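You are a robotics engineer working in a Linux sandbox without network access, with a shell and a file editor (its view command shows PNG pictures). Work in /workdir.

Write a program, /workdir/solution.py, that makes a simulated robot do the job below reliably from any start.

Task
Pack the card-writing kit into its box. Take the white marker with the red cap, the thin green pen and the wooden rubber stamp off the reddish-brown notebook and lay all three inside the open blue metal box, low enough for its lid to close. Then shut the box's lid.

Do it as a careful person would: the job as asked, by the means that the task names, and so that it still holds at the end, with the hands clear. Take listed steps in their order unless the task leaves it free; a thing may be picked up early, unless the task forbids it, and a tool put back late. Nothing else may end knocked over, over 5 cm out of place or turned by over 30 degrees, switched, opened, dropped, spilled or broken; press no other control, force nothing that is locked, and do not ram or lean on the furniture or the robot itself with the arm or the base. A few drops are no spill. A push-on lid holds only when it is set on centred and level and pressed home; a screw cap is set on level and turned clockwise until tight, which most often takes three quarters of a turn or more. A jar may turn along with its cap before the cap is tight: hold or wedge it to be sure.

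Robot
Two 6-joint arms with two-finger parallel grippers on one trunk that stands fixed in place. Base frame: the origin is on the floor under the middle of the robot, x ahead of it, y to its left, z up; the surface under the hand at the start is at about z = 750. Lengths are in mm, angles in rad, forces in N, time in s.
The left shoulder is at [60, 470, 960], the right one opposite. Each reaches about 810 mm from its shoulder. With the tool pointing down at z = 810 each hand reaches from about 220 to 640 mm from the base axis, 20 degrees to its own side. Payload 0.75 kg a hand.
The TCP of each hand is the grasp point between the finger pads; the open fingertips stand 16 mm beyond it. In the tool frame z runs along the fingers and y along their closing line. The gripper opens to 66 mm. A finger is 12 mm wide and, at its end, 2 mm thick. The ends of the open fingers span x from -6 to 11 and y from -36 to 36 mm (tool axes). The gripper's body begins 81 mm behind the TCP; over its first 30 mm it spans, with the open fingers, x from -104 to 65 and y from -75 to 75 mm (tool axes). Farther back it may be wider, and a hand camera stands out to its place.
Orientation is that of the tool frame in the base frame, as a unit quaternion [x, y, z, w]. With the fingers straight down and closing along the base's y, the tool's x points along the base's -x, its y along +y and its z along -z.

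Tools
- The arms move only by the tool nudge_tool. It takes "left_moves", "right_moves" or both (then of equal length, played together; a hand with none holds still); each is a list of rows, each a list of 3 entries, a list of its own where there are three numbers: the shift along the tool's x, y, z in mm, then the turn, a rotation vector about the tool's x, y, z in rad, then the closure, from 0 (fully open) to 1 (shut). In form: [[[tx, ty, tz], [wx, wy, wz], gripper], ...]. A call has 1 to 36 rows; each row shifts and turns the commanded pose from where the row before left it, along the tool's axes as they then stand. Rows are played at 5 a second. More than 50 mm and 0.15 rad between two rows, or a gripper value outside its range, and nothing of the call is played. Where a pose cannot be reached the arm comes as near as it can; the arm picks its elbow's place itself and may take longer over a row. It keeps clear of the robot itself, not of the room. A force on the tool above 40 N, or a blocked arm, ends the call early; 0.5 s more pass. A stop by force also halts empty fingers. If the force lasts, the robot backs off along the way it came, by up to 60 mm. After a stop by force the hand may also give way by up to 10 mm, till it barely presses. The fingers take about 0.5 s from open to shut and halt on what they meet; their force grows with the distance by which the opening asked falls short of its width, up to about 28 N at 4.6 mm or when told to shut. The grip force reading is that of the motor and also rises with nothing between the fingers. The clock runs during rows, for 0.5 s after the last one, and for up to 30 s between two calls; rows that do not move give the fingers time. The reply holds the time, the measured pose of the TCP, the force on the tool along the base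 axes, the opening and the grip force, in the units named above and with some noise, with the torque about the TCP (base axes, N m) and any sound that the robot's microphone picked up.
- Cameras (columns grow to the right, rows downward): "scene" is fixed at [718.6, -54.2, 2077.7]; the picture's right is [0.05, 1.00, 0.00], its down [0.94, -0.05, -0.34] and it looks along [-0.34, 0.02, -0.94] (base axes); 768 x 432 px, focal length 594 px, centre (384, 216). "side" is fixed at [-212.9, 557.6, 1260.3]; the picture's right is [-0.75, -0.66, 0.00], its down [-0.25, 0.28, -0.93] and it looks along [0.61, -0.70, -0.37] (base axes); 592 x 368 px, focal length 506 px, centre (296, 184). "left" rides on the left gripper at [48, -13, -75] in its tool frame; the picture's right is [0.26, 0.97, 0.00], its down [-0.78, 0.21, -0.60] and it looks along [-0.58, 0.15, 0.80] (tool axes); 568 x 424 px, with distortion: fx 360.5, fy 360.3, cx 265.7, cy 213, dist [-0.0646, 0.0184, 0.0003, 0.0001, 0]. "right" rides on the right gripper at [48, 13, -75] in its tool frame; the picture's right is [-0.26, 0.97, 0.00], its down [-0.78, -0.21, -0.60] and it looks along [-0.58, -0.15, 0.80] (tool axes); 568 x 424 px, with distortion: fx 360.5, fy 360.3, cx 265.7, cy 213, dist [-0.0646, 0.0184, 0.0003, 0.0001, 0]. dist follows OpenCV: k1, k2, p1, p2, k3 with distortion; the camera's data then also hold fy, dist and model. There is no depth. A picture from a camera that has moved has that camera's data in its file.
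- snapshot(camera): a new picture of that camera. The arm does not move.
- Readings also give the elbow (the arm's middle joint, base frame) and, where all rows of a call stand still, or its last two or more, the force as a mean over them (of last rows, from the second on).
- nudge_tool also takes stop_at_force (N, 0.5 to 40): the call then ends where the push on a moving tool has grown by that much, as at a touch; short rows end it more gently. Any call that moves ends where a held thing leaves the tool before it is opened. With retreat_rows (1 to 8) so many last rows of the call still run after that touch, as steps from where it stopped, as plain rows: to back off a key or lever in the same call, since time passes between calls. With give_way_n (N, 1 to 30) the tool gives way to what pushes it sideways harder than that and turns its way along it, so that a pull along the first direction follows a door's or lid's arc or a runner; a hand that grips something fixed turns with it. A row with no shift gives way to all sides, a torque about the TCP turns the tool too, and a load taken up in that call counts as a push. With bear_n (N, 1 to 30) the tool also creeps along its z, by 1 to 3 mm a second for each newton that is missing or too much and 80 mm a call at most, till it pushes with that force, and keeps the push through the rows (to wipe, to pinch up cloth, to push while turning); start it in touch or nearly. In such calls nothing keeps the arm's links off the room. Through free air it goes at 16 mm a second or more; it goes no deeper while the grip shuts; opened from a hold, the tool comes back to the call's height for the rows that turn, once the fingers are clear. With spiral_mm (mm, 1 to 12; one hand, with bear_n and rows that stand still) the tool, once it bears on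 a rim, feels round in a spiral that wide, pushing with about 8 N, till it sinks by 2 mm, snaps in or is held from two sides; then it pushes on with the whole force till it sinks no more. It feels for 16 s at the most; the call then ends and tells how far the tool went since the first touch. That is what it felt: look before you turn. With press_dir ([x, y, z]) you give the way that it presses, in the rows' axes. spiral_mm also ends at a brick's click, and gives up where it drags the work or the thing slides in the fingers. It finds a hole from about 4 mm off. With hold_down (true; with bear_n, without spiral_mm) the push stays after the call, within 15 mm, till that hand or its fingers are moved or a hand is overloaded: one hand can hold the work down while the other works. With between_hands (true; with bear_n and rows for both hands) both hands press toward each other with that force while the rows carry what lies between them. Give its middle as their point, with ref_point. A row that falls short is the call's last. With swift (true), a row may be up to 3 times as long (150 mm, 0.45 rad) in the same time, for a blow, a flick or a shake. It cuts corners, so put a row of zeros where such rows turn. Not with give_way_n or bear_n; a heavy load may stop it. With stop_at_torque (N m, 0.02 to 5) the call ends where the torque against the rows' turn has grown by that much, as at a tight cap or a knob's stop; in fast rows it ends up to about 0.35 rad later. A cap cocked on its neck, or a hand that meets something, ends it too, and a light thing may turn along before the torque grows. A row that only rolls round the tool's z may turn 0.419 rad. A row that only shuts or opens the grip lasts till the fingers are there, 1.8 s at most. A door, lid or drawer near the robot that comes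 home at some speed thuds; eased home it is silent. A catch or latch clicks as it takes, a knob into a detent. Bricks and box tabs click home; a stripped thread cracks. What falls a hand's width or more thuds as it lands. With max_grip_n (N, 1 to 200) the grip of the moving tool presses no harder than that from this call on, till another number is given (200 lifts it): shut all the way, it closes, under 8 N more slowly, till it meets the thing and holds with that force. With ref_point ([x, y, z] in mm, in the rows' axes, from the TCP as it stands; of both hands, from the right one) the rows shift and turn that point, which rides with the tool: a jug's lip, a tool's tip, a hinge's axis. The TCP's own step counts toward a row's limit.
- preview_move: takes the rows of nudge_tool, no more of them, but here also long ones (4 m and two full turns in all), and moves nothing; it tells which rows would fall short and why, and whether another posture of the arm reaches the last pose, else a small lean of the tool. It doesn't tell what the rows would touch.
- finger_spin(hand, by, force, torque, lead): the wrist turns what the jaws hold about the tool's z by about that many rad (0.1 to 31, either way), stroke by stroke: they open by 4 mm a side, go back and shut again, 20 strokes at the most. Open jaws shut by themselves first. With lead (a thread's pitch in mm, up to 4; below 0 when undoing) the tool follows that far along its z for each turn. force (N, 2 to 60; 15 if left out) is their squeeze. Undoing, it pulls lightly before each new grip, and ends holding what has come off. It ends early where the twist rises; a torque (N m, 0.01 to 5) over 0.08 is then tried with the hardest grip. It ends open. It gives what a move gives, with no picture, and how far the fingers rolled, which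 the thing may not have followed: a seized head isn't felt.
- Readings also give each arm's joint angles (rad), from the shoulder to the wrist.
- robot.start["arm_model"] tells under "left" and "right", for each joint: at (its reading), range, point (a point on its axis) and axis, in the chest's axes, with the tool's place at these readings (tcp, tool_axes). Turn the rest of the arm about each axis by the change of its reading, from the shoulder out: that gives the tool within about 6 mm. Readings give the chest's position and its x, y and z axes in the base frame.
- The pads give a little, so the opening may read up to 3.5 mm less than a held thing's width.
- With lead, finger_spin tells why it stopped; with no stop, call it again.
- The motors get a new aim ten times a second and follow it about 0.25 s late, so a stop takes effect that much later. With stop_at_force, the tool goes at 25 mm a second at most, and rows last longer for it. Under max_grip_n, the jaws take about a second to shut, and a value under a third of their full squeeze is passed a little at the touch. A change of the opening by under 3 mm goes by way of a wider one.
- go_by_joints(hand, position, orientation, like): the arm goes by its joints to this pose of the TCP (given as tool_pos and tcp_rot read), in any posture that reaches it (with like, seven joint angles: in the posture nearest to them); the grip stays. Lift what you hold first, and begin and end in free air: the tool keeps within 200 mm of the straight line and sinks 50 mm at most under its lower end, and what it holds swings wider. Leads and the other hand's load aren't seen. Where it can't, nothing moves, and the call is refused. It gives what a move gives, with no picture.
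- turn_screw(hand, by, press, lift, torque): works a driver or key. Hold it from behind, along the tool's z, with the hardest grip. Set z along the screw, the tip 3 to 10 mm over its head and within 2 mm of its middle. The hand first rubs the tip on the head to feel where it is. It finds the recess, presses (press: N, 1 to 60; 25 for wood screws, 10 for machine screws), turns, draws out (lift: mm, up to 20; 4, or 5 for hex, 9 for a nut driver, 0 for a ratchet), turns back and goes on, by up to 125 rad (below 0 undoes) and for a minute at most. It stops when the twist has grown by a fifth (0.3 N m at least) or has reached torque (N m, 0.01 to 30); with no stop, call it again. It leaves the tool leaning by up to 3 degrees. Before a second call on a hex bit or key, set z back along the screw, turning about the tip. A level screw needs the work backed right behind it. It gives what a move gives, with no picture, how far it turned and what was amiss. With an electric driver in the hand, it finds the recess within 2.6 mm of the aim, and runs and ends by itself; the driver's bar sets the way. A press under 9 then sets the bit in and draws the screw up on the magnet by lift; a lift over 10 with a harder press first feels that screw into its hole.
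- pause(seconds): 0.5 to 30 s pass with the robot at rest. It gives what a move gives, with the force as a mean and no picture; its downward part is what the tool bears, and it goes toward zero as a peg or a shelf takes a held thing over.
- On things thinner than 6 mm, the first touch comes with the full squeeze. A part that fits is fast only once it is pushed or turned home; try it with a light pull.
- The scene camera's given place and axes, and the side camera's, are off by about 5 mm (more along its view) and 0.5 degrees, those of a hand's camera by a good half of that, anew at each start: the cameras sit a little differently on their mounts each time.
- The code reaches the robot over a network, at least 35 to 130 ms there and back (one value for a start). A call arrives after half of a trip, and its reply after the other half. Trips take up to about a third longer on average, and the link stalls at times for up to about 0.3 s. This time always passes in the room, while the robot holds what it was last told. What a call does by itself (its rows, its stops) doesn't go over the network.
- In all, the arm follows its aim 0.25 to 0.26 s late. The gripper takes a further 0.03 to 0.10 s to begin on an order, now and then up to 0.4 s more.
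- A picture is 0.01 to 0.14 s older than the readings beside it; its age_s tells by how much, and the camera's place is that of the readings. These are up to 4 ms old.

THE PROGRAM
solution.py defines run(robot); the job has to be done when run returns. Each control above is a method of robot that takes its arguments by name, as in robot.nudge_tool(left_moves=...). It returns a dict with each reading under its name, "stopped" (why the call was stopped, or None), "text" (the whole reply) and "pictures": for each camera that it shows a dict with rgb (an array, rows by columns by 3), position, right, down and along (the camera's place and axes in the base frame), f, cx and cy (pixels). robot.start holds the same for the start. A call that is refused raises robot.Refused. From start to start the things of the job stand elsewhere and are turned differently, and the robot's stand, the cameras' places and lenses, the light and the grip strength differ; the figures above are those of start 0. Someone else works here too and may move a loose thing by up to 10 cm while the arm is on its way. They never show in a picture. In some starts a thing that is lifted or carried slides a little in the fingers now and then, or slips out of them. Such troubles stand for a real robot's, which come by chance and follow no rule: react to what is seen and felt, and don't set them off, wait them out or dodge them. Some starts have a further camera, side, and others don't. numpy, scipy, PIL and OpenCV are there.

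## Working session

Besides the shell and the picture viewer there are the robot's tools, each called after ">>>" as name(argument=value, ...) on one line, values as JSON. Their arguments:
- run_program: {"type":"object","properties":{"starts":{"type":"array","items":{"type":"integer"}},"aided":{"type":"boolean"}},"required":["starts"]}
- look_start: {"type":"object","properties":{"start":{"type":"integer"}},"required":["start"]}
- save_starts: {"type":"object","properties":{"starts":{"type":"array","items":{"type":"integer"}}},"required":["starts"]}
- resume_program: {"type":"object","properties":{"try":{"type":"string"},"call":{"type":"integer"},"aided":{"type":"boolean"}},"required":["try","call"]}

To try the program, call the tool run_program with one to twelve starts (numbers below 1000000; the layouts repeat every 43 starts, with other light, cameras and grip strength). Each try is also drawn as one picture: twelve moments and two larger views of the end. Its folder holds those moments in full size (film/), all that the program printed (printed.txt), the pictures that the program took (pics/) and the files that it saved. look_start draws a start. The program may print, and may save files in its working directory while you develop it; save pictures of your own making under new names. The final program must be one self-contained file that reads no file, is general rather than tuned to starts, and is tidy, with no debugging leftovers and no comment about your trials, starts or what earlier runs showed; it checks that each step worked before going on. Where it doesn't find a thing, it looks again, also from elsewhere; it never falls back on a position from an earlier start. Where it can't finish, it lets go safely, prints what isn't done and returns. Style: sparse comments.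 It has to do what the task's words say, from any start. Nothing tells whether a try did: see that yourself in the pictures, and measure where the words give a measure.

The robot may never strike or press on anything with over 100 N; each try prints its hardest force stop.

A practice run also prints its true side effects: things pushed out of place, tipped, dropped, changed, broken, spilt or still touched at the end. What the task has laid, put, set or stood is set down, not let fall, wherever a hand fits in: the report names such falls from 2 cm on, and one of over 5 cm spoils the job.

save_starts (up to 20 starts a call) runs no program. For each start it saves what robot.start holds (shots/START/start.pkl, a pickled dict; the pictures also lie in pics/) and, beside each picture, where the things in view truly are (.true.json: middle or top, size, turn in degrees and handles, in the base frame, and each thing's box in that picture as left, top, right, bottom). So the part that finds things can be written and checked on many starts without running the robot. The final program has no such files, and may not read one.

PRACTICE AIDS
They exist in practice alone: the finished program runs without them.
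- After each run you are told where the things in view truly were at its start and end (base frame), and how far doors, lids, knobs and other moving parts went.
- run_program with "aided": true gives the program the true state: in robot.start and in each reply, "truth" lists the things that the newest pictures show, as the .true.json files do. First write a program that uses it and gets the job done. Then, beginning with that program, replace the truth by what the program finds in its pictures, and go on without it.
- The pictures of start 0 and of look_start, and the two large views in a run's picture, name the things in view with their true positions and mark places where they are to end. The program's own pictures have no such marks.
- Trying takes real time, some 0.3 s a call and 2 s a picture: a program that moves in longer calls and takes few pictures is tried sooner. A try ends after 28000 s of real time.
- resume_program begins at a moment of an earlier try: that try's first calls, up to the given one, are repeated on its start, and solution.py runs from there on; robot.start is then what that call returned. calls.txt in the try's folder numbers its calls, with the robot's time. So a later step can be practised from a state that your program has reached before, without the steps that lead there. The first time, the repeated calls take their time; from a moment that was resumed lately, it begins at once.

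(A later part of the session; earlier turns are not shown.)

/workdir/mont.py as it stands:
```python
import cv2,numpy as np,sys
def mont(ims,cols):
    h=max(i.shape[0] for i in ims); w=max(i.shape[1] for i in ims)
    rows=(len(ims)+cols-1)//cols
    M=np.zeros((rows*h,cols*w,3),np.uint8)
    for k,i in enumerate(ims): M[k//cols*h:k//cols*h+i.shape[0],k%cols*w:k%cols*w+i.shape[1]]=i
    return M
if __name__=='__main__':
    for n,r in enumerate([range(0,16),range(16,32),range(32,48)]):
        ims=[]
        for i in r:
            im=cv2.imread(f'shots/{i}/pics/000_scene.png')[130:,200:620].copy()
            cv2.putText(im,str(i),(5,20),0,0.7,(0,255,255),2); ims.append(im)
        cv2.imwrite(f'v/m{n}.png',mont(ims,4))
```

>>> run_program(starts=[0,3,9,21,22,27], aided=true)

```text
start 0: the program ran to its end; ended at 520 s after 242 calls; force stops 0; side effects: none; picture: runs/011_start0/film.png
truly, at the start (base frame, mm): marker pen middle [420.0, 90.0, 773.0], turned -90.0 degrees; cash box middle [427.0, -108.0, 776.0], turned -1.0 degrees; rubber stamp middle [290.0, 90.0, 803.0], turned -90.0 degrees; pen middle [360.0, 90.0, 769.0], turned -90.0 degrees; cash box lid middle [429.0, 22.0, 884.0], turned to 105.0 degrees (shut 0.0, open 105.0); notebook middle [350.0, 90.0, 757.0], turned -90.0 degrees; prayer mat case middle [605.0, 239.0, 954.0], turned 21.0 degrees; lemon tart box middle [603.0, 146.0, 887.0], turned 5.0 degrees; white flower sprig middle [663.0, 133.0, 899.0], turned -82.0 degrees; large brocade gift tub middle [280.0, -370.0, 767.0], turned -90.0 degrees; white flower sprig middle [650.0, 188.0, 892.0], turned -81.0 degrees; leaf sprig middle [661.0, 184.0, 918.0], turned -81.0 degrees; small brocade gift tub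 middle [400.0, -370.0, 768.0], turned -90.0 degrees; leaf sprig middle [682.0, 124.0, 894.0], turned -81.0 degrees; white flower sprig middle [697.0, 129.0, 901.0], turned -81.0 degrees; shrink film middle [676.0, 188.0, 903.0]
truly, at the end (base frame, mm): marker pen middle [415.0, -151.0, 764.0], turned -1.0 degrees; cash box middle [426.0, -109.0, 776.0], turned -1.0 degrees; rubber stamp middle [378.0, -91.0, 770.0], turned 2.0 degrees; pen middle [428.0, -135.0, 760.0], turned 2.0 degrees; cash box lid middle [426.0, -111.0, 826.0], turned to -0.0 degrees (shut 0.0, open 105.0); large brocade gift tub middle [280.0, -370.0, 767.0], turned -90.0 degrees; brown hamper lid middle [350.0, 604.0, 971.0], turned to 110.0 degrees (shut 0.0, open 110.0); brown hamper middle [350.0, 470.0, 812.0], turned -90.0 degrees; small brocade gift tub middle [400.0, -370.0, 768.0], turned -90.0 degrees; notebook middle [350.0, 90.0, 757.0], turned -90.0 degrees; prayer mat case middle [605.0, 239.0, 954.0], turned 21.0 degrees; lining cloth middle [340.0, -570.0, 756.0]
truly, parts that move: cash box lid turns from 0 (shut) to 105 (open) degrees: 105 at the start, -0 to 105 on the way, -0 at the end; brown hamper lid turns from 0 (shut) to 110 (open) degrees: 110 at the start, 110 to 110 on the way, 110 at the end; heat gun switch slides from 0 (shut) to 21 (open) mm: 0 at the start, 0 to 0 on the way, 0 at the end
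Trying again: the marker is not where it was.
Trying again: the left arm stopped: stopped in row 9 (left hand): the held thing left the tool; the commanded pose is now the measured one.
The kit is packed and the lid is shut.
sim 520 s, real 1330 s, cpu 116 s, 242 calls

start 3: the program ran to its end; ended at 426 s after 207 calls; force stops 0; side effects: stamp on the floor; stamp was dropped, not set down; picture: runs/011_start3/film.png
truly, at the start (base frame, mm): marker pen middle [470.0, 190.0, 773.0], turned -90.0 degrees; cash box middle [447.0, -40.0, 776.0], turned -92.0 degrees; rubber stamp middle [340.0, 190.0, 803.0], turned -90.0 degrees; pen middle [410.0, 190.0, 769.0], turned -90.0 degrees; cash box lid middle [577.0, -45.0, 884.0], turned to 105.0 degrees (shut 0.0, open 105.0); notebook middle [400.0, 190.0, 757.0], turned -90.0 degrees; prayer mat case middle [655.0, 339.0, 954.0], turned 21.0 degrees; lemon tart box middle [653.0, 246.0, 887.0], turned 5.0 degrees; white flower sprig middle [713.0, 233.0, 899.0], turned -82.0 degrees; large brocade gift tub middle [330.0, -270.0, 767.0], turned -90.0 degrees; white flower sprig middle [700.0, 288.0, 892.0], turned -81.0 degrees; leaf sprig middle [711.0, 284.0, 918.0], turned -81.0 degrees; leaf sprig middle [732.0, 224.0, 894.0], turned -81.0 degrees; small brocade gift tub middle [450.0, -270.0, 768.0], turned -90.0 degrees; white flower sprig middle [747.0, 229.0, 901.0], turned -81.0 degrees; shrink film middle [726.0, 288.0, 903.0]
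truly, at the end (base frame, mm): marker pen middle [417.0, -3.0, 764.0], turned -91.0 degrees; cash box middle [447.0, -40.0, 776.0], turned -92.0 degrees; rubber stamp middle [338.0, -157.0, 16.0], turned 108.0 degrees; pen middle [435.0, -70.0, 760.0], turned 70.0 degrees; cash box lid middle [577.0, -45.0, 884.0], turned to 105.0 degrees (shut 0.0, open 105.0); large brocade gift tub middle [330.0, -270.0, 767.0], turned -90.0 degrees; small brocade gift tub middle [450.0, -270.0, 768.0], turned -90.0 degrees; notebook middle [400.0, 190.0, 757.0], turned -90.0 degrees; lining cloth middle [390.0, -470.0, 756.0]; brown hamper middle [400.0, 570.0, 812.0], turned -90.0 degrees
truly, parts that move: cash box lid turns from 0 (shut) to 105 (open) degrees: 105 at the start, 105 to 105 on the way, 105 at the end; packed hamper lid turns from 0 (shut) to 110 (open) degrees: 109.5 at the start, 109.5 to 109.5 on the way, 109.5 at the end; heat gun switch slides from 0 (shut) to 21 (open) mm: 0 at the start, 0 to 0 on the way, 0 at the end
Trying again: the marker is not where it was.
Trying again: the left arm stopped: stopped in row 2 (right hand): the held thing left the tool; the commanded pose is now the measured one.
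Trying again: the stamp is not where it was.
Trying again: the stamp is not where it was.
Trying again: the stamp is not where it was.
Trying again: the stamp is not where it was.
Trying again: the stamp is not where it was.
Not done: the stamp is not in the box; the lid is not shut.
sim 426 s, real 1007 s, cpu 129 s, 207 calls

start 9: the program ran to its end; ended at 415 s after 205 calls; force stops 0; side effects: stamp was dropped, not set down; rubber stamp was let fall 7 cm into its place; picture: runs/011_start9/film.png
truly, at the start (base frame, mm): marker pen middle [420.0, 90.0, 773.0], turned -90.0 degrees; cash box middle [442.0, -162.0, 776.0], turned -171.0 degrees; rubber stamp middle [290.0, 90.0, 803.0], turned -90.0 degrees; pen middle [360.0, 90.0, 769.0], turned -90.0 degrees; cash box lid middle [463.0, -290.0, 884.0], turned to 105.0 degrees (shut 0.0, open 105.0); notebook middle [350.0, 90.0, 757.0], turned -90.0 degrees; small brocade gift tub middle [400.0, -370.0, 768.0], turned -90.0 degrees; large brocade gift tub middle [280.0, -370.0, 767.0], turned -90.0 degrees; lemon tart box middle [603.0, 146.0, 887.0], turned 5.0 degrees; prayer mat case middle [605.0, 239.0, 954.0], turned 21.0 degrees; heat gun switch middle [572.0, -417.0, 804.0], slid to 0.0 (shut 0.0, open 21.0); white flower sprig middle [663.0, 133.0, 899.0], turned -82.0 degrees; heat gun middle [643.0, -392.0, 782.0], turned 10.0 degrees; white flower sprig middle [650.0, 189.0, 892.0], turned -81.0 degrees; leaf sprig middle [661.0, 184.0, 918.0], turned -81.0 degrees; leaf sprig middle [682.0, 124.0, 894.0], turned -81.0 degrees
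truly, at the end (base frame, mm): marker pen middle [399.0, -139.0, 764.0], turned 10.0 degrees; cash box middle [442.0, -162.0, 776.0], turned -171.0 degrees; rubber stamp middle [273.0, 132.0, 787.0], turned 137.0 degrees; pen middle [463.0, -163.0, 758.0], turned -153.0 degrees; cash box lid middle [463.0, -290.0, 884.0], turned to 105.0 degrees (shut 0.0, open 105.0); large brocade gift tub middle [280.0, -370.0, 767.0], turned -90.0 degrees; brown hamper middle [350.0, 470.0, 812.0], turned -90.0 degrees; small brocade gift tub middle [400.0, -370.0, 768.0], turned -90.0 degrees; notebook middle [350.0, 90.0, 757.0], turned -90.0 degrees; prayer mat case middle [605.0, 239.0, 954.0], turned 21.0 degrees; lining cloth middle [340.0, -570.0, 756.0]
truly, parts that move: cash box lid turns from 0 (shut) to 105 (open) degrees: 105 at the start, 105 to 105 on the way, 105 at the end; heat gun switch slides from 0 (shut) to 21 (open) mm: 0 at the start, 0 to 0 on the way, 0 at the end; brown hamper lid turns from 0 (shut) to 110 (open) degrees: 110 at the start, 110 to 110 on the way, 110 at the end; packed hamper lid turns from 0 (shut) to 110 (open) degrees: 109.5 at the start, 109.5 to 109.5 on the way, 109.5 at the end
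Trying again: the pen is not where it was.
Trying again: the left arm stopped: stopped in row 2 (right hand): the held thing left the tool; the commanded pose is now the measured one.
Trying again: the stamp is not where it was.
Trying again: the stamp is not where it was.
Trying again: the stamp is not where it was.
Trying again: the stamp is not where it was.
Trying again: the stamp is not where it was.
Not done: the stamp is not in the box; the lid is not shut.
sim 415 s, real 999 s, cpu 134 s, 205 calls

start 21: the program ran to its end; ended at 449 s after 208 calls; force stops 0; side effects: cash box was pushed out of place; picture: runs/011_start21/film.png
truly, at the start (base frame, mm): marker pen middle [470.0, 190.0, 773.0], turned -90.0 degrees; cash box middle [493.0, -44.0, 776.0], turned 165.0 degrees; rubber stamp middle [340.0, 190.0, 803.0], turned -90.0 degrees; pen middle [410.0, 190.0, 769.0], turned -90.0 degrees; cash box lid middle [459.0, -170.0, 884.0], turned to 105.0 degrees (shut 0.0, open 105.0); large brocade gift tub middle [330.0, -270.0, 767.0], turned -90.0 degrees; notebook middle [400.0, 190.0, 757.0], turned -90.0 degrees; small brocade gift tub middle [450.0, -270.0, 768.0], turned -90.0 degrees
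truly, at the end (base frame, mm): marker pen middle [359.0, 52.0, 763.0], turned 154.0 degrees; cash box middle [377.0, 18.0, 776.0], turned 163.0 degrees; rubber stamp middle [307.0, 16.0, 770.0], turned -134.0 degrees; pen middle [365.0, 89.0, 759.0], turned 161.0 degrees; cash box lid middle [378.0, 21.0, 826.0], turned to -0.0 degrees (shut 0.0, open 105.0); large brocade gift tub middle [330.0, -270.0, 767.0], turned -90.0 degrees; small brocade gift tub middle [450.0, -270.0, 768.0], turned -90.0 degrees; notebook middle [404.0, 197.0, 757.0], turned -93.0 degrees; lining cloth middle [390.0, -470.0, 756.0]; brown hamper middle [400.0, 570.0, 812.0], turned -90.0 degrees; prayer mat case middle [655.0, 339.0, 954.0], turned 21.0 degrees
truly, parts that move: cash box lid turns from 0 (shut) to 105 (open) degrees: 105 at the start, -0 to 105 on the way, -0 at the end; brown hamper lid turns from 0 (shut) to 110 (open) degrees: 110 at the start, 110 to 110 on the way, 110 at the end; heat gun switch slides from 0 (shut) to 21 (open) mm: 0 at the start, 0 to 0 on the way, 0 at the end; packed hamper lid turns from 0 (shut) to 110 (open) degrees: 109.5 at the start, 109.5 to 109.5 on the way, 109.5 at the end
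The kit is packed and the lid is shut.
sim 449 s, real 1021 s, cpu 85 s, 208 calls

start 22: the program ran to its end; ended at 622 s after 266 calls; force stops 0; side effects: cash box was pushed out of place; picture: runs/011_start22/film.png
truly, at the start (base frame, mm): marker pen middle [470.0, 90.0, 773.0], turned -90.0 degrees; cash box middle [392.0, -147.0, 776.0], turned 108.0 degrees; rubber stamp middle [340.0, 90.0, 803.0], turned -90.0 degrees; pen middle [410.0, 90.0, 769.0], turned -90.0 degrees; cash box lid middle [268.0, -187.0, 884.0], turned to 105.0 degrees (shut 0.0, open 105.0); notebook middle [400.0, 90.0, 757.0], turned -90.0 degrees; large brocade gift tub middle [330.0, -370.0, 767.0], turned -90.0 degrees; prayer mat case middle [655.0, 239.0, 954.0], turned 21.0 degrees; lemon tart box middle [653.0, 146.0, 887.0], turned 5.0 degrees; small brocade gift tub middle [450.0, -370.0, 768.0], turned -90.0 degrees; white flower sprig middle [713.0, 133.0, 899.0], turned -82.0 degrees
truly, at the end (base frame, mm): marker pen middle [453.0, -184.0, 763.0], turned 90.0 degrees; cash box middle [427.0, -184.0, 776.0], turned 103.0 degrees; rubber stamp middle [394.0, -125.0, 770.0], turned 103.0 degrees; pen middle [404.0, -195.0, 758.0], turned -83.0 degrees; cash box lid middle [429.0, -184.0, 826.0], turned to -0.0 degrees (shut 0.0, open 105.0); large brocade gift tub middle [330.0, -370.0, 767.0], turned -90.0 degrees; brown hamper lid middle [400.0, 604.0, 971.0], turned to 110.0 degrees (shut 0.0, open 110.0); brown hamper middle [400.0, 470.0, 812.0], turned -90.0 degrees; small brocade gift tub middle [450.0, -370.0, 768.0], turned -90.0 degrees; notebook middle [400.0, 90.0, 757.0], turned -90.0 degrees
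truly, parts that move: cash box lid turns from 0 (shut) to 105 (open) degrees: 105 at the start, -0 to 105 on the way, -0 at the end; brown hamper lid turns from 0 (shut) to 110 (open) degrees: 110 at the start, 110 to 110 on the way, 110 at the end; packed hamper lid turns from 0 (shut) to 110 (open) degrees: 109.5 at the start, 109.5 to 109.5 on the way, 109.5 at the end
Trying again: the right hand did not get to its place.
Trying again: the right hand missed the stamp.
Trying again: the lid stands 20 mm proud.
The kit is packed and the lid is shut.
sim 622 s, real 1617 s, cpu 113 s, 266 calls

start 27: the program ran to its end; ended at 413 s after 211 calls; force stops 0; side effects: none; picture: runs/011_start27/film.png
truly, at the start (base frame, mm): marker pen middle [420.0, 190.0, 773.0], turned -90.0 degrees; cash box middle [374.0, -35.0, 776.0], turned 18.0 degrees; rubber stamp middle [290.0, 190.0, 803.0], turned -90.0 degrees; pen middle [360.0, 190.0, 769.0], turned -90.0 degrees; cash box lid middle [334.0, 89.0, 884.0], turned to 105.0 degrees (shut 0.0, open 105.0); notebook middle [350.0, 190.0, 757.0], turned -90.0 degrees; prayer mat case middle [605.0, 339.0, 954.0], turned 21.0 degrees; lemon tart box middle [603.0, 246.0, 887.0], turned 5.0 degrees; large brocade gift tub middle [280.0, -270.0, 767.0], turned -90.0 degrees; white flower sprig middle [663.0, 233.0, 899.0], turned -82.0 degrees; white flower sprig middle [650.0, 289.0, 892.0], turned -81.0 degrees; small brocade gift tub middle [400.0, -270.0, 768.0], turned -90.0 degrees; leaf sprig middle [661.0, 284.0, 918.0], turned -81.0 degrees; leaf sprig middle [682.0, 224.0, 894.0], turned -81.0 degrees; white flower sprig middle [697.0, 230.0, 901.0], turned -81.0 degrees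; shrink film middle [676.0, 289.0, 903.0]
truly, at the end (base frame, mm): marker pen middle [391.0, -98.0, 764.0], turned -162.0 degrees; cash box middle [374.0, -35.0, 776.0], turned 18.0 degrees; rubber stamp middle [386.0, -2.0, 770.0], turned 19.0 degrees; pen middle [377.0, -63.0, 759.0], turned -165.0 degrees; cash box lid middle [375.0, -37.0, 826.0], turned to -0.0 degrees (shut 0.0, open 105.0); large brocade gift tub middle [280.0, -270.0, 767.0], turned -90.0 degrees; small brocade gift tub middle [400.0, -270.0, 768.0], turned -90.0 degrees; notebook middle [350.0, 190.0, 757.0], turned -90.0 degrees; lining cloth middle [340.0, -470.0, 756.0]; prayer mat case middle [605.0, 339.0, 954.0], turned 21.0 degrees; brown hamper middle [350.0, 570.0, 812.0], turned -90.0 degrees; lemon tart box middle [603.0, 246.0, 887.0], turned 5.0 degrees; brown hamper lid middle [350.0, 704.0, 971.0], turned to 110.0 degrees (shut 0.0, open 110.0); heat gun switch middle [572.0, -317.0, 804.0], slid to 0.0 (shut 0.0, open 21.0)
truly, parts that move: cash box lid turns from 0 (shut) to 105 (open) degrees: 105 at the start, -0 to 105 on the way, -0 at the end; brown hamper lid turns from 0 (shut) to 110 (open) degrees: 110 at the start, 110 to 110 on the way, 110 at the end; heat gun switch slides from 0 (shut) to 21 (open) mm: 0 at the start, 0 to 0 on the way, 0 at the end
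Trying again: the stamp is caught on something.
The kit is packed and the lid is shut.
sim 413 s, real 1163 s, cpu 81 s, 211 calls
```

```bash
cd /workdir; cat > lg.sh <<'E'
#!/bin/bash
# lg.sh run lo hi [pattern to drop]
awk -v lo=$2 -v hi=$3 '{c=substr($2,2)+0; if(c>=lo&&c<=hi)print}' runs/$1/log.txt | grep -vE "${4:-^XXX}" | sed 's/  */ /g' | cut -c1-${W:-210}
E
chmod +x lg.sh; grep -nE "PLAN|PASS|TROUBLE|SET_DOWN" runs/011_start3/log.txt | cut -c1-120; grep -nE "PLAN|PASS|TROUBLE|SET_DOWN" runs/011_start9/log.txt | cut -c1-120
```

```text
8:  6.7 c5 PLAN marker left pick 13 (469 156 780) tilt0 yaw-91
18: 24.6 c11 TROUBLE the marker is not where it was
25: 33.4 c16 PLAN marker left pick 11 (443 223 780) tilt0 yaw84
50: 66.1 c36 SET_DOWN left
81: 99.0 c61 PLAN pen left pick 20 (403 152 780) tilt15 yaw-85
106:130.0 c81 PASS left 21 (322 -28 887) tilt56 yaw167
125:175.2 c97 SET_DOWN right
155:209.9 c121 PLAN stamp left pick 26 (337 191 829) tilt0 yaw93
169:232.8 c130 PASS left 17 (347 34 904) tilt55 yaw-0
185:260.8 c142 TROUBLE the left arm stopped: stopped in row 2 (right hand): the held thing left the tool; the commanded 
187:261.9 c143 TROUBLE the stamp slipped out
217:310.5 c164 PLAN stamp right pick 23 (320 -267 776) tilt6 yaw56
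224:320.0 c168 TROUBLE the stamp is not where it was
231:329.5 c173 PLAN stamp right pick 26 (344 -271 815) tilt0 yaw83
237:339.1 c176 TROUBLE the stamp is not where it was
243:346.0 c180 PLAN stamp right pick 24 (343 -271 815) tilt0 yaw83
249:355.8 c183 TROUBLE the stamp is not where it was
263:378.2 c192 PLAN stamp right pick 19 (319 -279 815) tilt0 yaw-56
269:388.4 c195 TROUBLE the stamp is not where it was
280:406.4 c202 PLAN stamp right pick 25 (448 -276 815) tilt0 yaw-88
286:415.6 c205 TROUBLE the stamp is not where it was
8:  6.8 c5 PLAN marker left pick 13 (438 88 780) tilt0 yaw-91
33: 42.5 c25 PASS left 24 (344 9 886) tilt55 yaw-0
52: 78.2 c40 SET_DOWN right
83:109.5 c65 PLAN pen left pick 20 (377 57 780) tilt15 yaw-91
93:126.5 c71 TROUBLE the pen is not where it was
99:131.5 c75 PLAN pen left pick 9 (348 50 780) tilt15 yaw-90
130:173.3 c101 PASS left 21 (320 23 887) tilt56 yaw167
148:217.8 c116 SET_DOWN right
180:252.0 c142 PLAN stamp left pick 26 (304 95 829) tilt0 yaw92
196:280.3 c153 PASS left 15 (344 87 906) tilt55 yaw180
211:305.5 c164 TROUBLE the left arm stopped: stopped in row 2 (right hand): the held thing left the tool; the commanded 
212:306.7 c165 TROUBLE the stamp slipped out
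221:323.8 c172 PLAN stamp left pick 26 (282 132 829) tilt0 yaw-50
227:336.0 c175 TROUBLE the stamp is not where it was
233:342.1 c179 PLAN stamp left pick 25 (284 130 829) tilt0 yaw-48
239:354.1 c182 TROUBLE the stamp is not where it was
245:360.1 c186 PLAN stamp left pick 24 (281 132 829) tilt0 yaw-50
251:372.6 c189 TROUBLE the stamp is not where it was
257:378.5 c193 PLAN stamp left pick 25 (281 131 829) tilt0 yaw-48
263:390.9 c196 TROUBLE the stamp is not where it was
269:396.7 c200 PLAN stamp left pick 22 (283 133 829) tilt0 yaw-46
275:409.1 c203 TROUBLE the stamp is not where it was
```

```bash
cd /workdir; ./lg.sh 011_start3 121 146; echo; ./lg.sh 011_start9 142 166 "survey|truth"; cat > ov.py <<'E'
import glob,sys,cv2,re
from mont import mont
# ov.py run:lo-hi[s] ...
ims=[]
for a in sys.argv[1:]:
    d,r=a.split(':');sc=r.endswith('s');lo,hi=map(int,r.rstrip('s').split('-'))
    for f in sorted(glob.glob('runs/'+d+'/o*.jpg')):
        if lo<=int(re.findall(r'o(\d+)_',f)[-1])<=hi and (sc or 'scene' not in f):
            i=cv2.imread(f);ims.append(cv2.resize(i if i.shape[1]==568 else i[:,100:680],(426,318),interpolation=cv2.INTER_AREA))
cv2.imwrite('v/a.png',mont(ims,min(4,len(ims))));print(len(ims))
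E
python3 ov.py 011_start3:124-141 011_start9:145-163
```

```text
209.9 c121 look right True (212 -304 1073) tilt1 yaw56 innov [-1.4 0.1 -0.5 -0.1 0.1 0.1] dq [-0.8 -0.2 0.2 1.2 0.1 1.2] c [-6.1 0.9 -1.9 -0.1 0. 0.1] b 0.89/0.82 n 0.83/0.53 m 0.72/1.00 p 0.67/1.00 s 0.80/1.00
209.9 c121 PLAN stamp left pick 26 (337 191 829) tilt0 yaw93
221.3 c122 follow l (336 189 917) tilt1 yaw93 miss [-0.7 -2. 8.3 -1.1 -0.4 0.5] w 58.1 F [-9.8, 9.0, 1.0]
221.3 c123 survey lid 105 b (444 -42 750) tilt0 yaw88 0.92/1.00 | n (401 189 750) tilt0 yaw179 0.78/0.80 | m (413 -8 761) tilt0 yaw-92 0.97/1.00 | p (431 -75 757) tilt0 yaw71 0.96/1.00 | s (336 188 764) tilt0 y
221.3 c123 truth b (447 -40 776) -92.0 | l (577 -45 884) None | n (400 190 757) -90.0 | m (417 -3 764) -91.0 | p (435 -70 760) 70.0 | s (340 190 803) -90.0
221.3 c124 look left True (338 188 917) tilt1 yaw93 innov [ 1.3 -0.8 -0.6 -0.1 -0. -0. ] dq [-1.1 -0.2 0.3 2.7 -0.6 0.6] c [-0.5 -2. -2.4 0.2 -0.2 -0.1] b 0.00/0.00 n 1.00/0.37 m 0.00/0.00 p 0.00/0.00 s 0.93/0.
221.3 c124 stamp (338 190 764) tilt0 yaw89
224.9 c125 follow l (337 193 860) tilt0 yaw89 miss [-1.1 -0.2 -1.2 0.2 0.2 -0.2] w 58.1 F [1.9, -3.7, 6.8]
224.9 c126 look left True (337 193 859) tilt0 yaw89 innov [-0.1 0.6 -0.6 0. 0. 0. ] dq [-1.1 -0.2 0.3 2.7 -0.6 0.6] c [-0.5 -1.4 -2.9 0.2 -0.2 -0.1] b 0.00/0.00 n 1.00/0.29 m 0.00/0.00 p 0.00/0.00 s 0.95/0.90
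224.9 c126 stamp (338 191 764) tilt0 yaw94
227.5 c127 follow l (337 194 832) tilt0 yaw95 miss [-1.1 0.3 -2.7 -0.1 0.4 0.6] w 58.1 F [-1.2, -1.3, 4.0]
228.9 c128 follow l (338 193 827) tilt0 yaw94 miss [-0.6 -0.2 -1.7 -0. 0. -0.3] w 58.1 F [0.7, 1.2, 4.2]
230.2 c129 opening l 0 29.0 24.6
230.2 c129 HOLD left off [ 0.2 0.9 2.5 -0. -0.2 0.3]
232.8 c130 follow l (336 193 897) tilt1 yaw94 miss [-1. 0.2 -4.8 0.6 0.5 0.2] w 29.0 F [-0.3, 1.6, -10.6]
232.8 c130 PASS left 17 (347 34 904) tilt55 yaw-0
239.6 c131 follow l (348 35 907) tilt55 yaw0 miss [ 1. 0.3 3.2 0. -0.4 0.2] w 29.0 F [2.5, -2.0, 5.8]
245.3 c132 follow r (348 -47 941) tilt51 yaw-89 miss [ 1.7 -0.4 6.1 0.7 -0.4 -0.4] w 65.8 F [-9.4, -9.9, 1.7]
245.3 c133 look right True (349 -48 942) tilt51 yaw-89 innov [ 0.9 -1.3 0.7 -0.2 -0.2 -0.1] dq [-0.9 -0.2 0.2 1.3 0. 1.1] c [-5.6 -0.1 -0.9 -0.3 -0. 0. ] b 0.90/0.36 n 0.52/0.31 m 0.88/0.98 p 0.98/0.73
245.3 c133 load stamp moved in taker axes [-5.9 -3.9 2.3] [ 1. -5.7 -1.1] 0.88/0.82
248.8 c134 follow r (342 -15 902) tilt45 yaw-87 miss [ 0.5 -0.3 0.2 0.2 -0.4 0.2] w 43.1 F [-9.1, -11.3, 2.3]
248.8 c135 look right True (342 -15 902) tilt45 yaw-87 innov [-0.1 -0.2 -0.1 0. -0.1 -0. ] dq [-0.9 -0.2 0.3 1.3 0. 1.1] c [-5.7 -0.2 -1. -0.3 -0.1 -0. ] b 0.90/0.28 n 0.50/0.17 m 0.79/0.29 p 0.00/0.00
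248.8 c135 load stamp moved in taker axes [-7.5 -4.2 11.8] [-1.4 -0. 2.4] 0.86/0.81
252.0 c136 follow r (349 9 874) tilt45 yaw-91 miss [10.1 -1.4 9.8 0.9 -1.2 -0.5] w 43.1 F [-7.3, -20.1, 11.4]
253.6 c137 follow r (346 10 870) tilt45 yaw-92 miss [ 6.5 -1.1 5.3 0.4 -0.6 -1.2] w 43.1 F [7.4, -8.8, 14.1]
254.9 c138 follow r (343 10 866) tilt45 yaw-92 miss [ 3.5 -0.7 1.3 0.3 -0. -0.9] w 43.4 F [5.2, -8.3, 13.3]
256.3 c139 follow r (341 10 864) tilt45 yaw-92 miss [ 2.1 -0.5 -0.5 0.2 0.2 -0.1] w 43.4 F [-2.8, -19.8, 12.8]
258.0 c140 follow r (340 10 863) tilt44 yaw-92 miss [ 1.2 -0.5 -1.2 -0.5 0. -0.2] w 43.4 F [15.3, -1.9, 6.1]
259.8 c141 opening r 0 14.3 25.0
259.8 c141 HOLD right off [-0.9 0. 0.5 -0.1 -0.3 0.1]
260.8 c142 TEXT stopped in row 2 (right hand): the held thing left the tool; the commanded pose is now the measured one ['stopped in row 2 (right hand): the held thing left the tool; the commanded pose is now t
260.8 c142 TROUBLE the left arm stopped: stopped in row 2 (right hand): the held thing left the tool; the commanded pose is now the measured one
261.9 c143 TEXT None ['heard: thud, thud']
261.9 c143 TROUBLE the stamp slipped out
261.9 c143 LET GO (322 -5 848) tilt61 yaw1
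264.7 c144 follow l (346 100 922) tilt52 yaw1 miss [-1.1 2.1 -4.9 0.6 0.8 0.2] w 45.8 F [12.4, -10.6, -6.0]
268.4 c145 follow l (213 301 1071) tilt1 yaw-55 miss [-1.9 1.3 0.7 -0.5 -0.8 0.5] w 65.9 F [2.1, -0.6, -9.6]
274.0 c146 follow r (212 -297 1068) tilt1 yaw57 miss [-3.5 2.5 -2. -0.1 0.7 2.2] w 66.0 F [6.7, 9.6, 4.7]

252.0 c142 look right True (211 -306 1072) tilt1 yaw55 innov [ 0.1 -1.3 0.3 -0. 0.1 -0.1] dq [-0.5 -0.1 -0.6 1.1 0.1 -2.9] c [ 9.4 0.3 -2.9 -0.1 0.1 -0.2] b 0.96/0.71 n 0.80/0.66 m 0.78/1.00 p 0.84/0.94 s 0.89/
252.0 c142 PLAN stamp left pick 26 (304 95 829) tilt0 yaw92
265.9 c143 follow l (304 94 918) tilt1 yaw92 miss [-0.7 -1. 8.4 -0.8 -0.9 -0. ] w 58.0 F [-7.9, 12.4, -0.4]
265.9 c145 look left True (304 92 917) tilt1 yaw92 innov [ 0.4 -1.4 -0.4 -0.1 0. -0. ] dq [-1.5 0.3 -0.2 5.1 -3.3 -0.9] c [ 5.1 -1.5 -0.7 0.1 -0.1 0.3] b 0.00/0.00 n 0.99/0.40 m 0.00/0.00 p 0.00/0.00 s 0.98/1.0
265.9 c145 stamp (306 96 764) tilt0 yaw-89
269.6 c146 follow l (305 101 859) tilt0 yaw91 miss [-1.7 2.8 -1.5 0.4 -0. -0.4] w 58.0 F [2.0, -2.9, 6.7]
270.9 c147 follow l (305 100 859) tilt0 yaw92 miss [-1.8 1.6 -2.2 0.4 0.2 0.5] w 58.0 F [-8.9, 11.9, 0.1]
272.3 c148 follow l (307 99 861) tilt0 yaw91 miss [0.9 0.7 0.3 0.2 0.2 0.1] w 58.0 F [-8.5, 8.6, -1.4]
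272.3 c149 look left True (307 99 861) tilt0 yaw92 innov [-0.1 0.5 -0.5 0. 0. 0. ] dq [-1.5 0.3 -0.2 5. -3.3 -0.9] c [ 5.2 -1. -1.1 0.1 -0.1 0.3] b 0.00/0.00 n 1.00/0.29 m 0.00/0.00 p 0.00/0.00 s 0.97/0.92
272.3 c149 stamp (306 96 764) tilt0 yaw-87
275.0 c150 follow l (304 100 834) tilt0 yaw93 miss [-1.6 1.8 -0.9 0.2 -0. -0.2] w 58.0 F [2.5, -2.7, 5.8]
276.3 c151 follow l (307 97 829) tilt0 yaw94 miss [ 0.9 -0.8 0.1 0.2 -0.1 0.5] w 58.0 F [-8.3, 11.5, 2.3]
277.7 c152 opening l 0 29.9 32.9
277.7 c152 HOLD left off [ 1.8 -1.9 -0.2 0.1 0.1 -0.8]
280.3 c153 follow l (309 97 898) tilt1 yaw94 miss [ 0.9 0.8 -6.3 0.8 0.6 0.2] w 29.9 F [-0.1, -0.2, -10.0]
280.3 c153 PASS left 15 (344 87 906) tilt55 yaw180
286.5 c154 follow l (345 86 907) tilt56 yaw-180 miss [ 1.1 -0.3 1.6 -0.7 -0.2 0.3] w 29.9 F [12.0, -9.2, -6.1]
292.3 c155 follow r (349 1 935) tilt49 yaw-89 miss [ 2.7 -2.5 0.8 -0.1 -0.6 -0.3] w 66.0 F [-7.3, -10.7, 1.7]
292.3 c156 look right True (350 3 936) tilt49 yaw-89 innov [ 1.2 1.9 0.8 0.1 -0.2 -0. ] dq [-0.5 -0.1 -0.7 1.1 0.2 -3.1] c [10.1 2.2 -2.7 -0. 0. -0.4] b 0.92/0.10 n 0.91/0.85 m 0.00/0.00 p 0.00/0.00
292.3 c156 load stamp moved in taker axes [-3.7 -1.7 -2. ] [-0.9 1. 1.2] 0.64/0.83
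295.8 c157 follow r (344 29 909) tilt50 yaw-91 miss [ 0.2 0.3 0.8 -0.1 -0.3 -0. ] w 43.0 F [-6.9, -12.3, 3.2]
295.8 c158 look right True (345 29 910) tilt50 yaw-91 innov [ 0.2 -0.1 0.9 -0.1 -0. -0. ] dq [-0.6 -0.1 -0.7 1.1 0.2 -3.1] c [10.2 2.2 -1.8 -0.1 -0. -0.4] b 0.00/0.00 n 0.89/0.73 m 0.00/0.00 p 0.00/0.00
295.8 c158 load stamp moved in taker axes [-1.4 -0.6 2.2] [ 1.9 -1.1 0.5] 0.66/0.68
298.9 c159 follow r (353 52 892) tilt50 yaw-92 miss [ 8.6 -2.5 6.8 0.8 -0.6 -0.8] w 43.0 F [-7.6, -18.7, 8.6]
300.5 c160 follow r (350 53 889) tilt49 yaw-92 miss [ 6. -1.3 4.1 0.2 -0.4 -0.8] w 43.3 F [3.9, -9.8, 12.1]
301.8 c161 follow r (347 53 886) tilt49 yaw-92 miss [ 2.6 -1.4 0.7 -0.1 -0.2 -0.3] w 43.3 F [6.3, -6.4, 13.6]
303.2 c162 follow r (345 54 884) tilt49 yaw-92 miss [ 1. -0.6 -0.4 -0. 0.1 -0.1] w 43.5 F [5.2, -10.1, 12.0]
304.6 c163 opening r 0 13.9 33.1
304.6 c163 HOLD right off [-1. -2.1 1.3 0.5 0. 0.1]
305.5 c164 TEXT stopped in row 2 (right hand): the held thing left the tool; the commanded pose is now the measured one ['stopped in row 2 (right hand): the held thing left the tool; the commanded pose is now t
305.5 c164 TROUBLE the left arm stopped: stopped in row 2 (right hand): the held thing left the tool; the commanded pose is now the measured one
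306.7 c165 TROUBLE the stamp slipped out
306.7 c165 LET GO (327 35 855) tilt57 yaw2
309.5 c166 follow l (341 150 940) tilt55 yaw-179 miss [-2.3 2.5 -3.7 0.2 1.1 -0.1] w 46.2 F [10.6, -7.8, -6.8]
8
```

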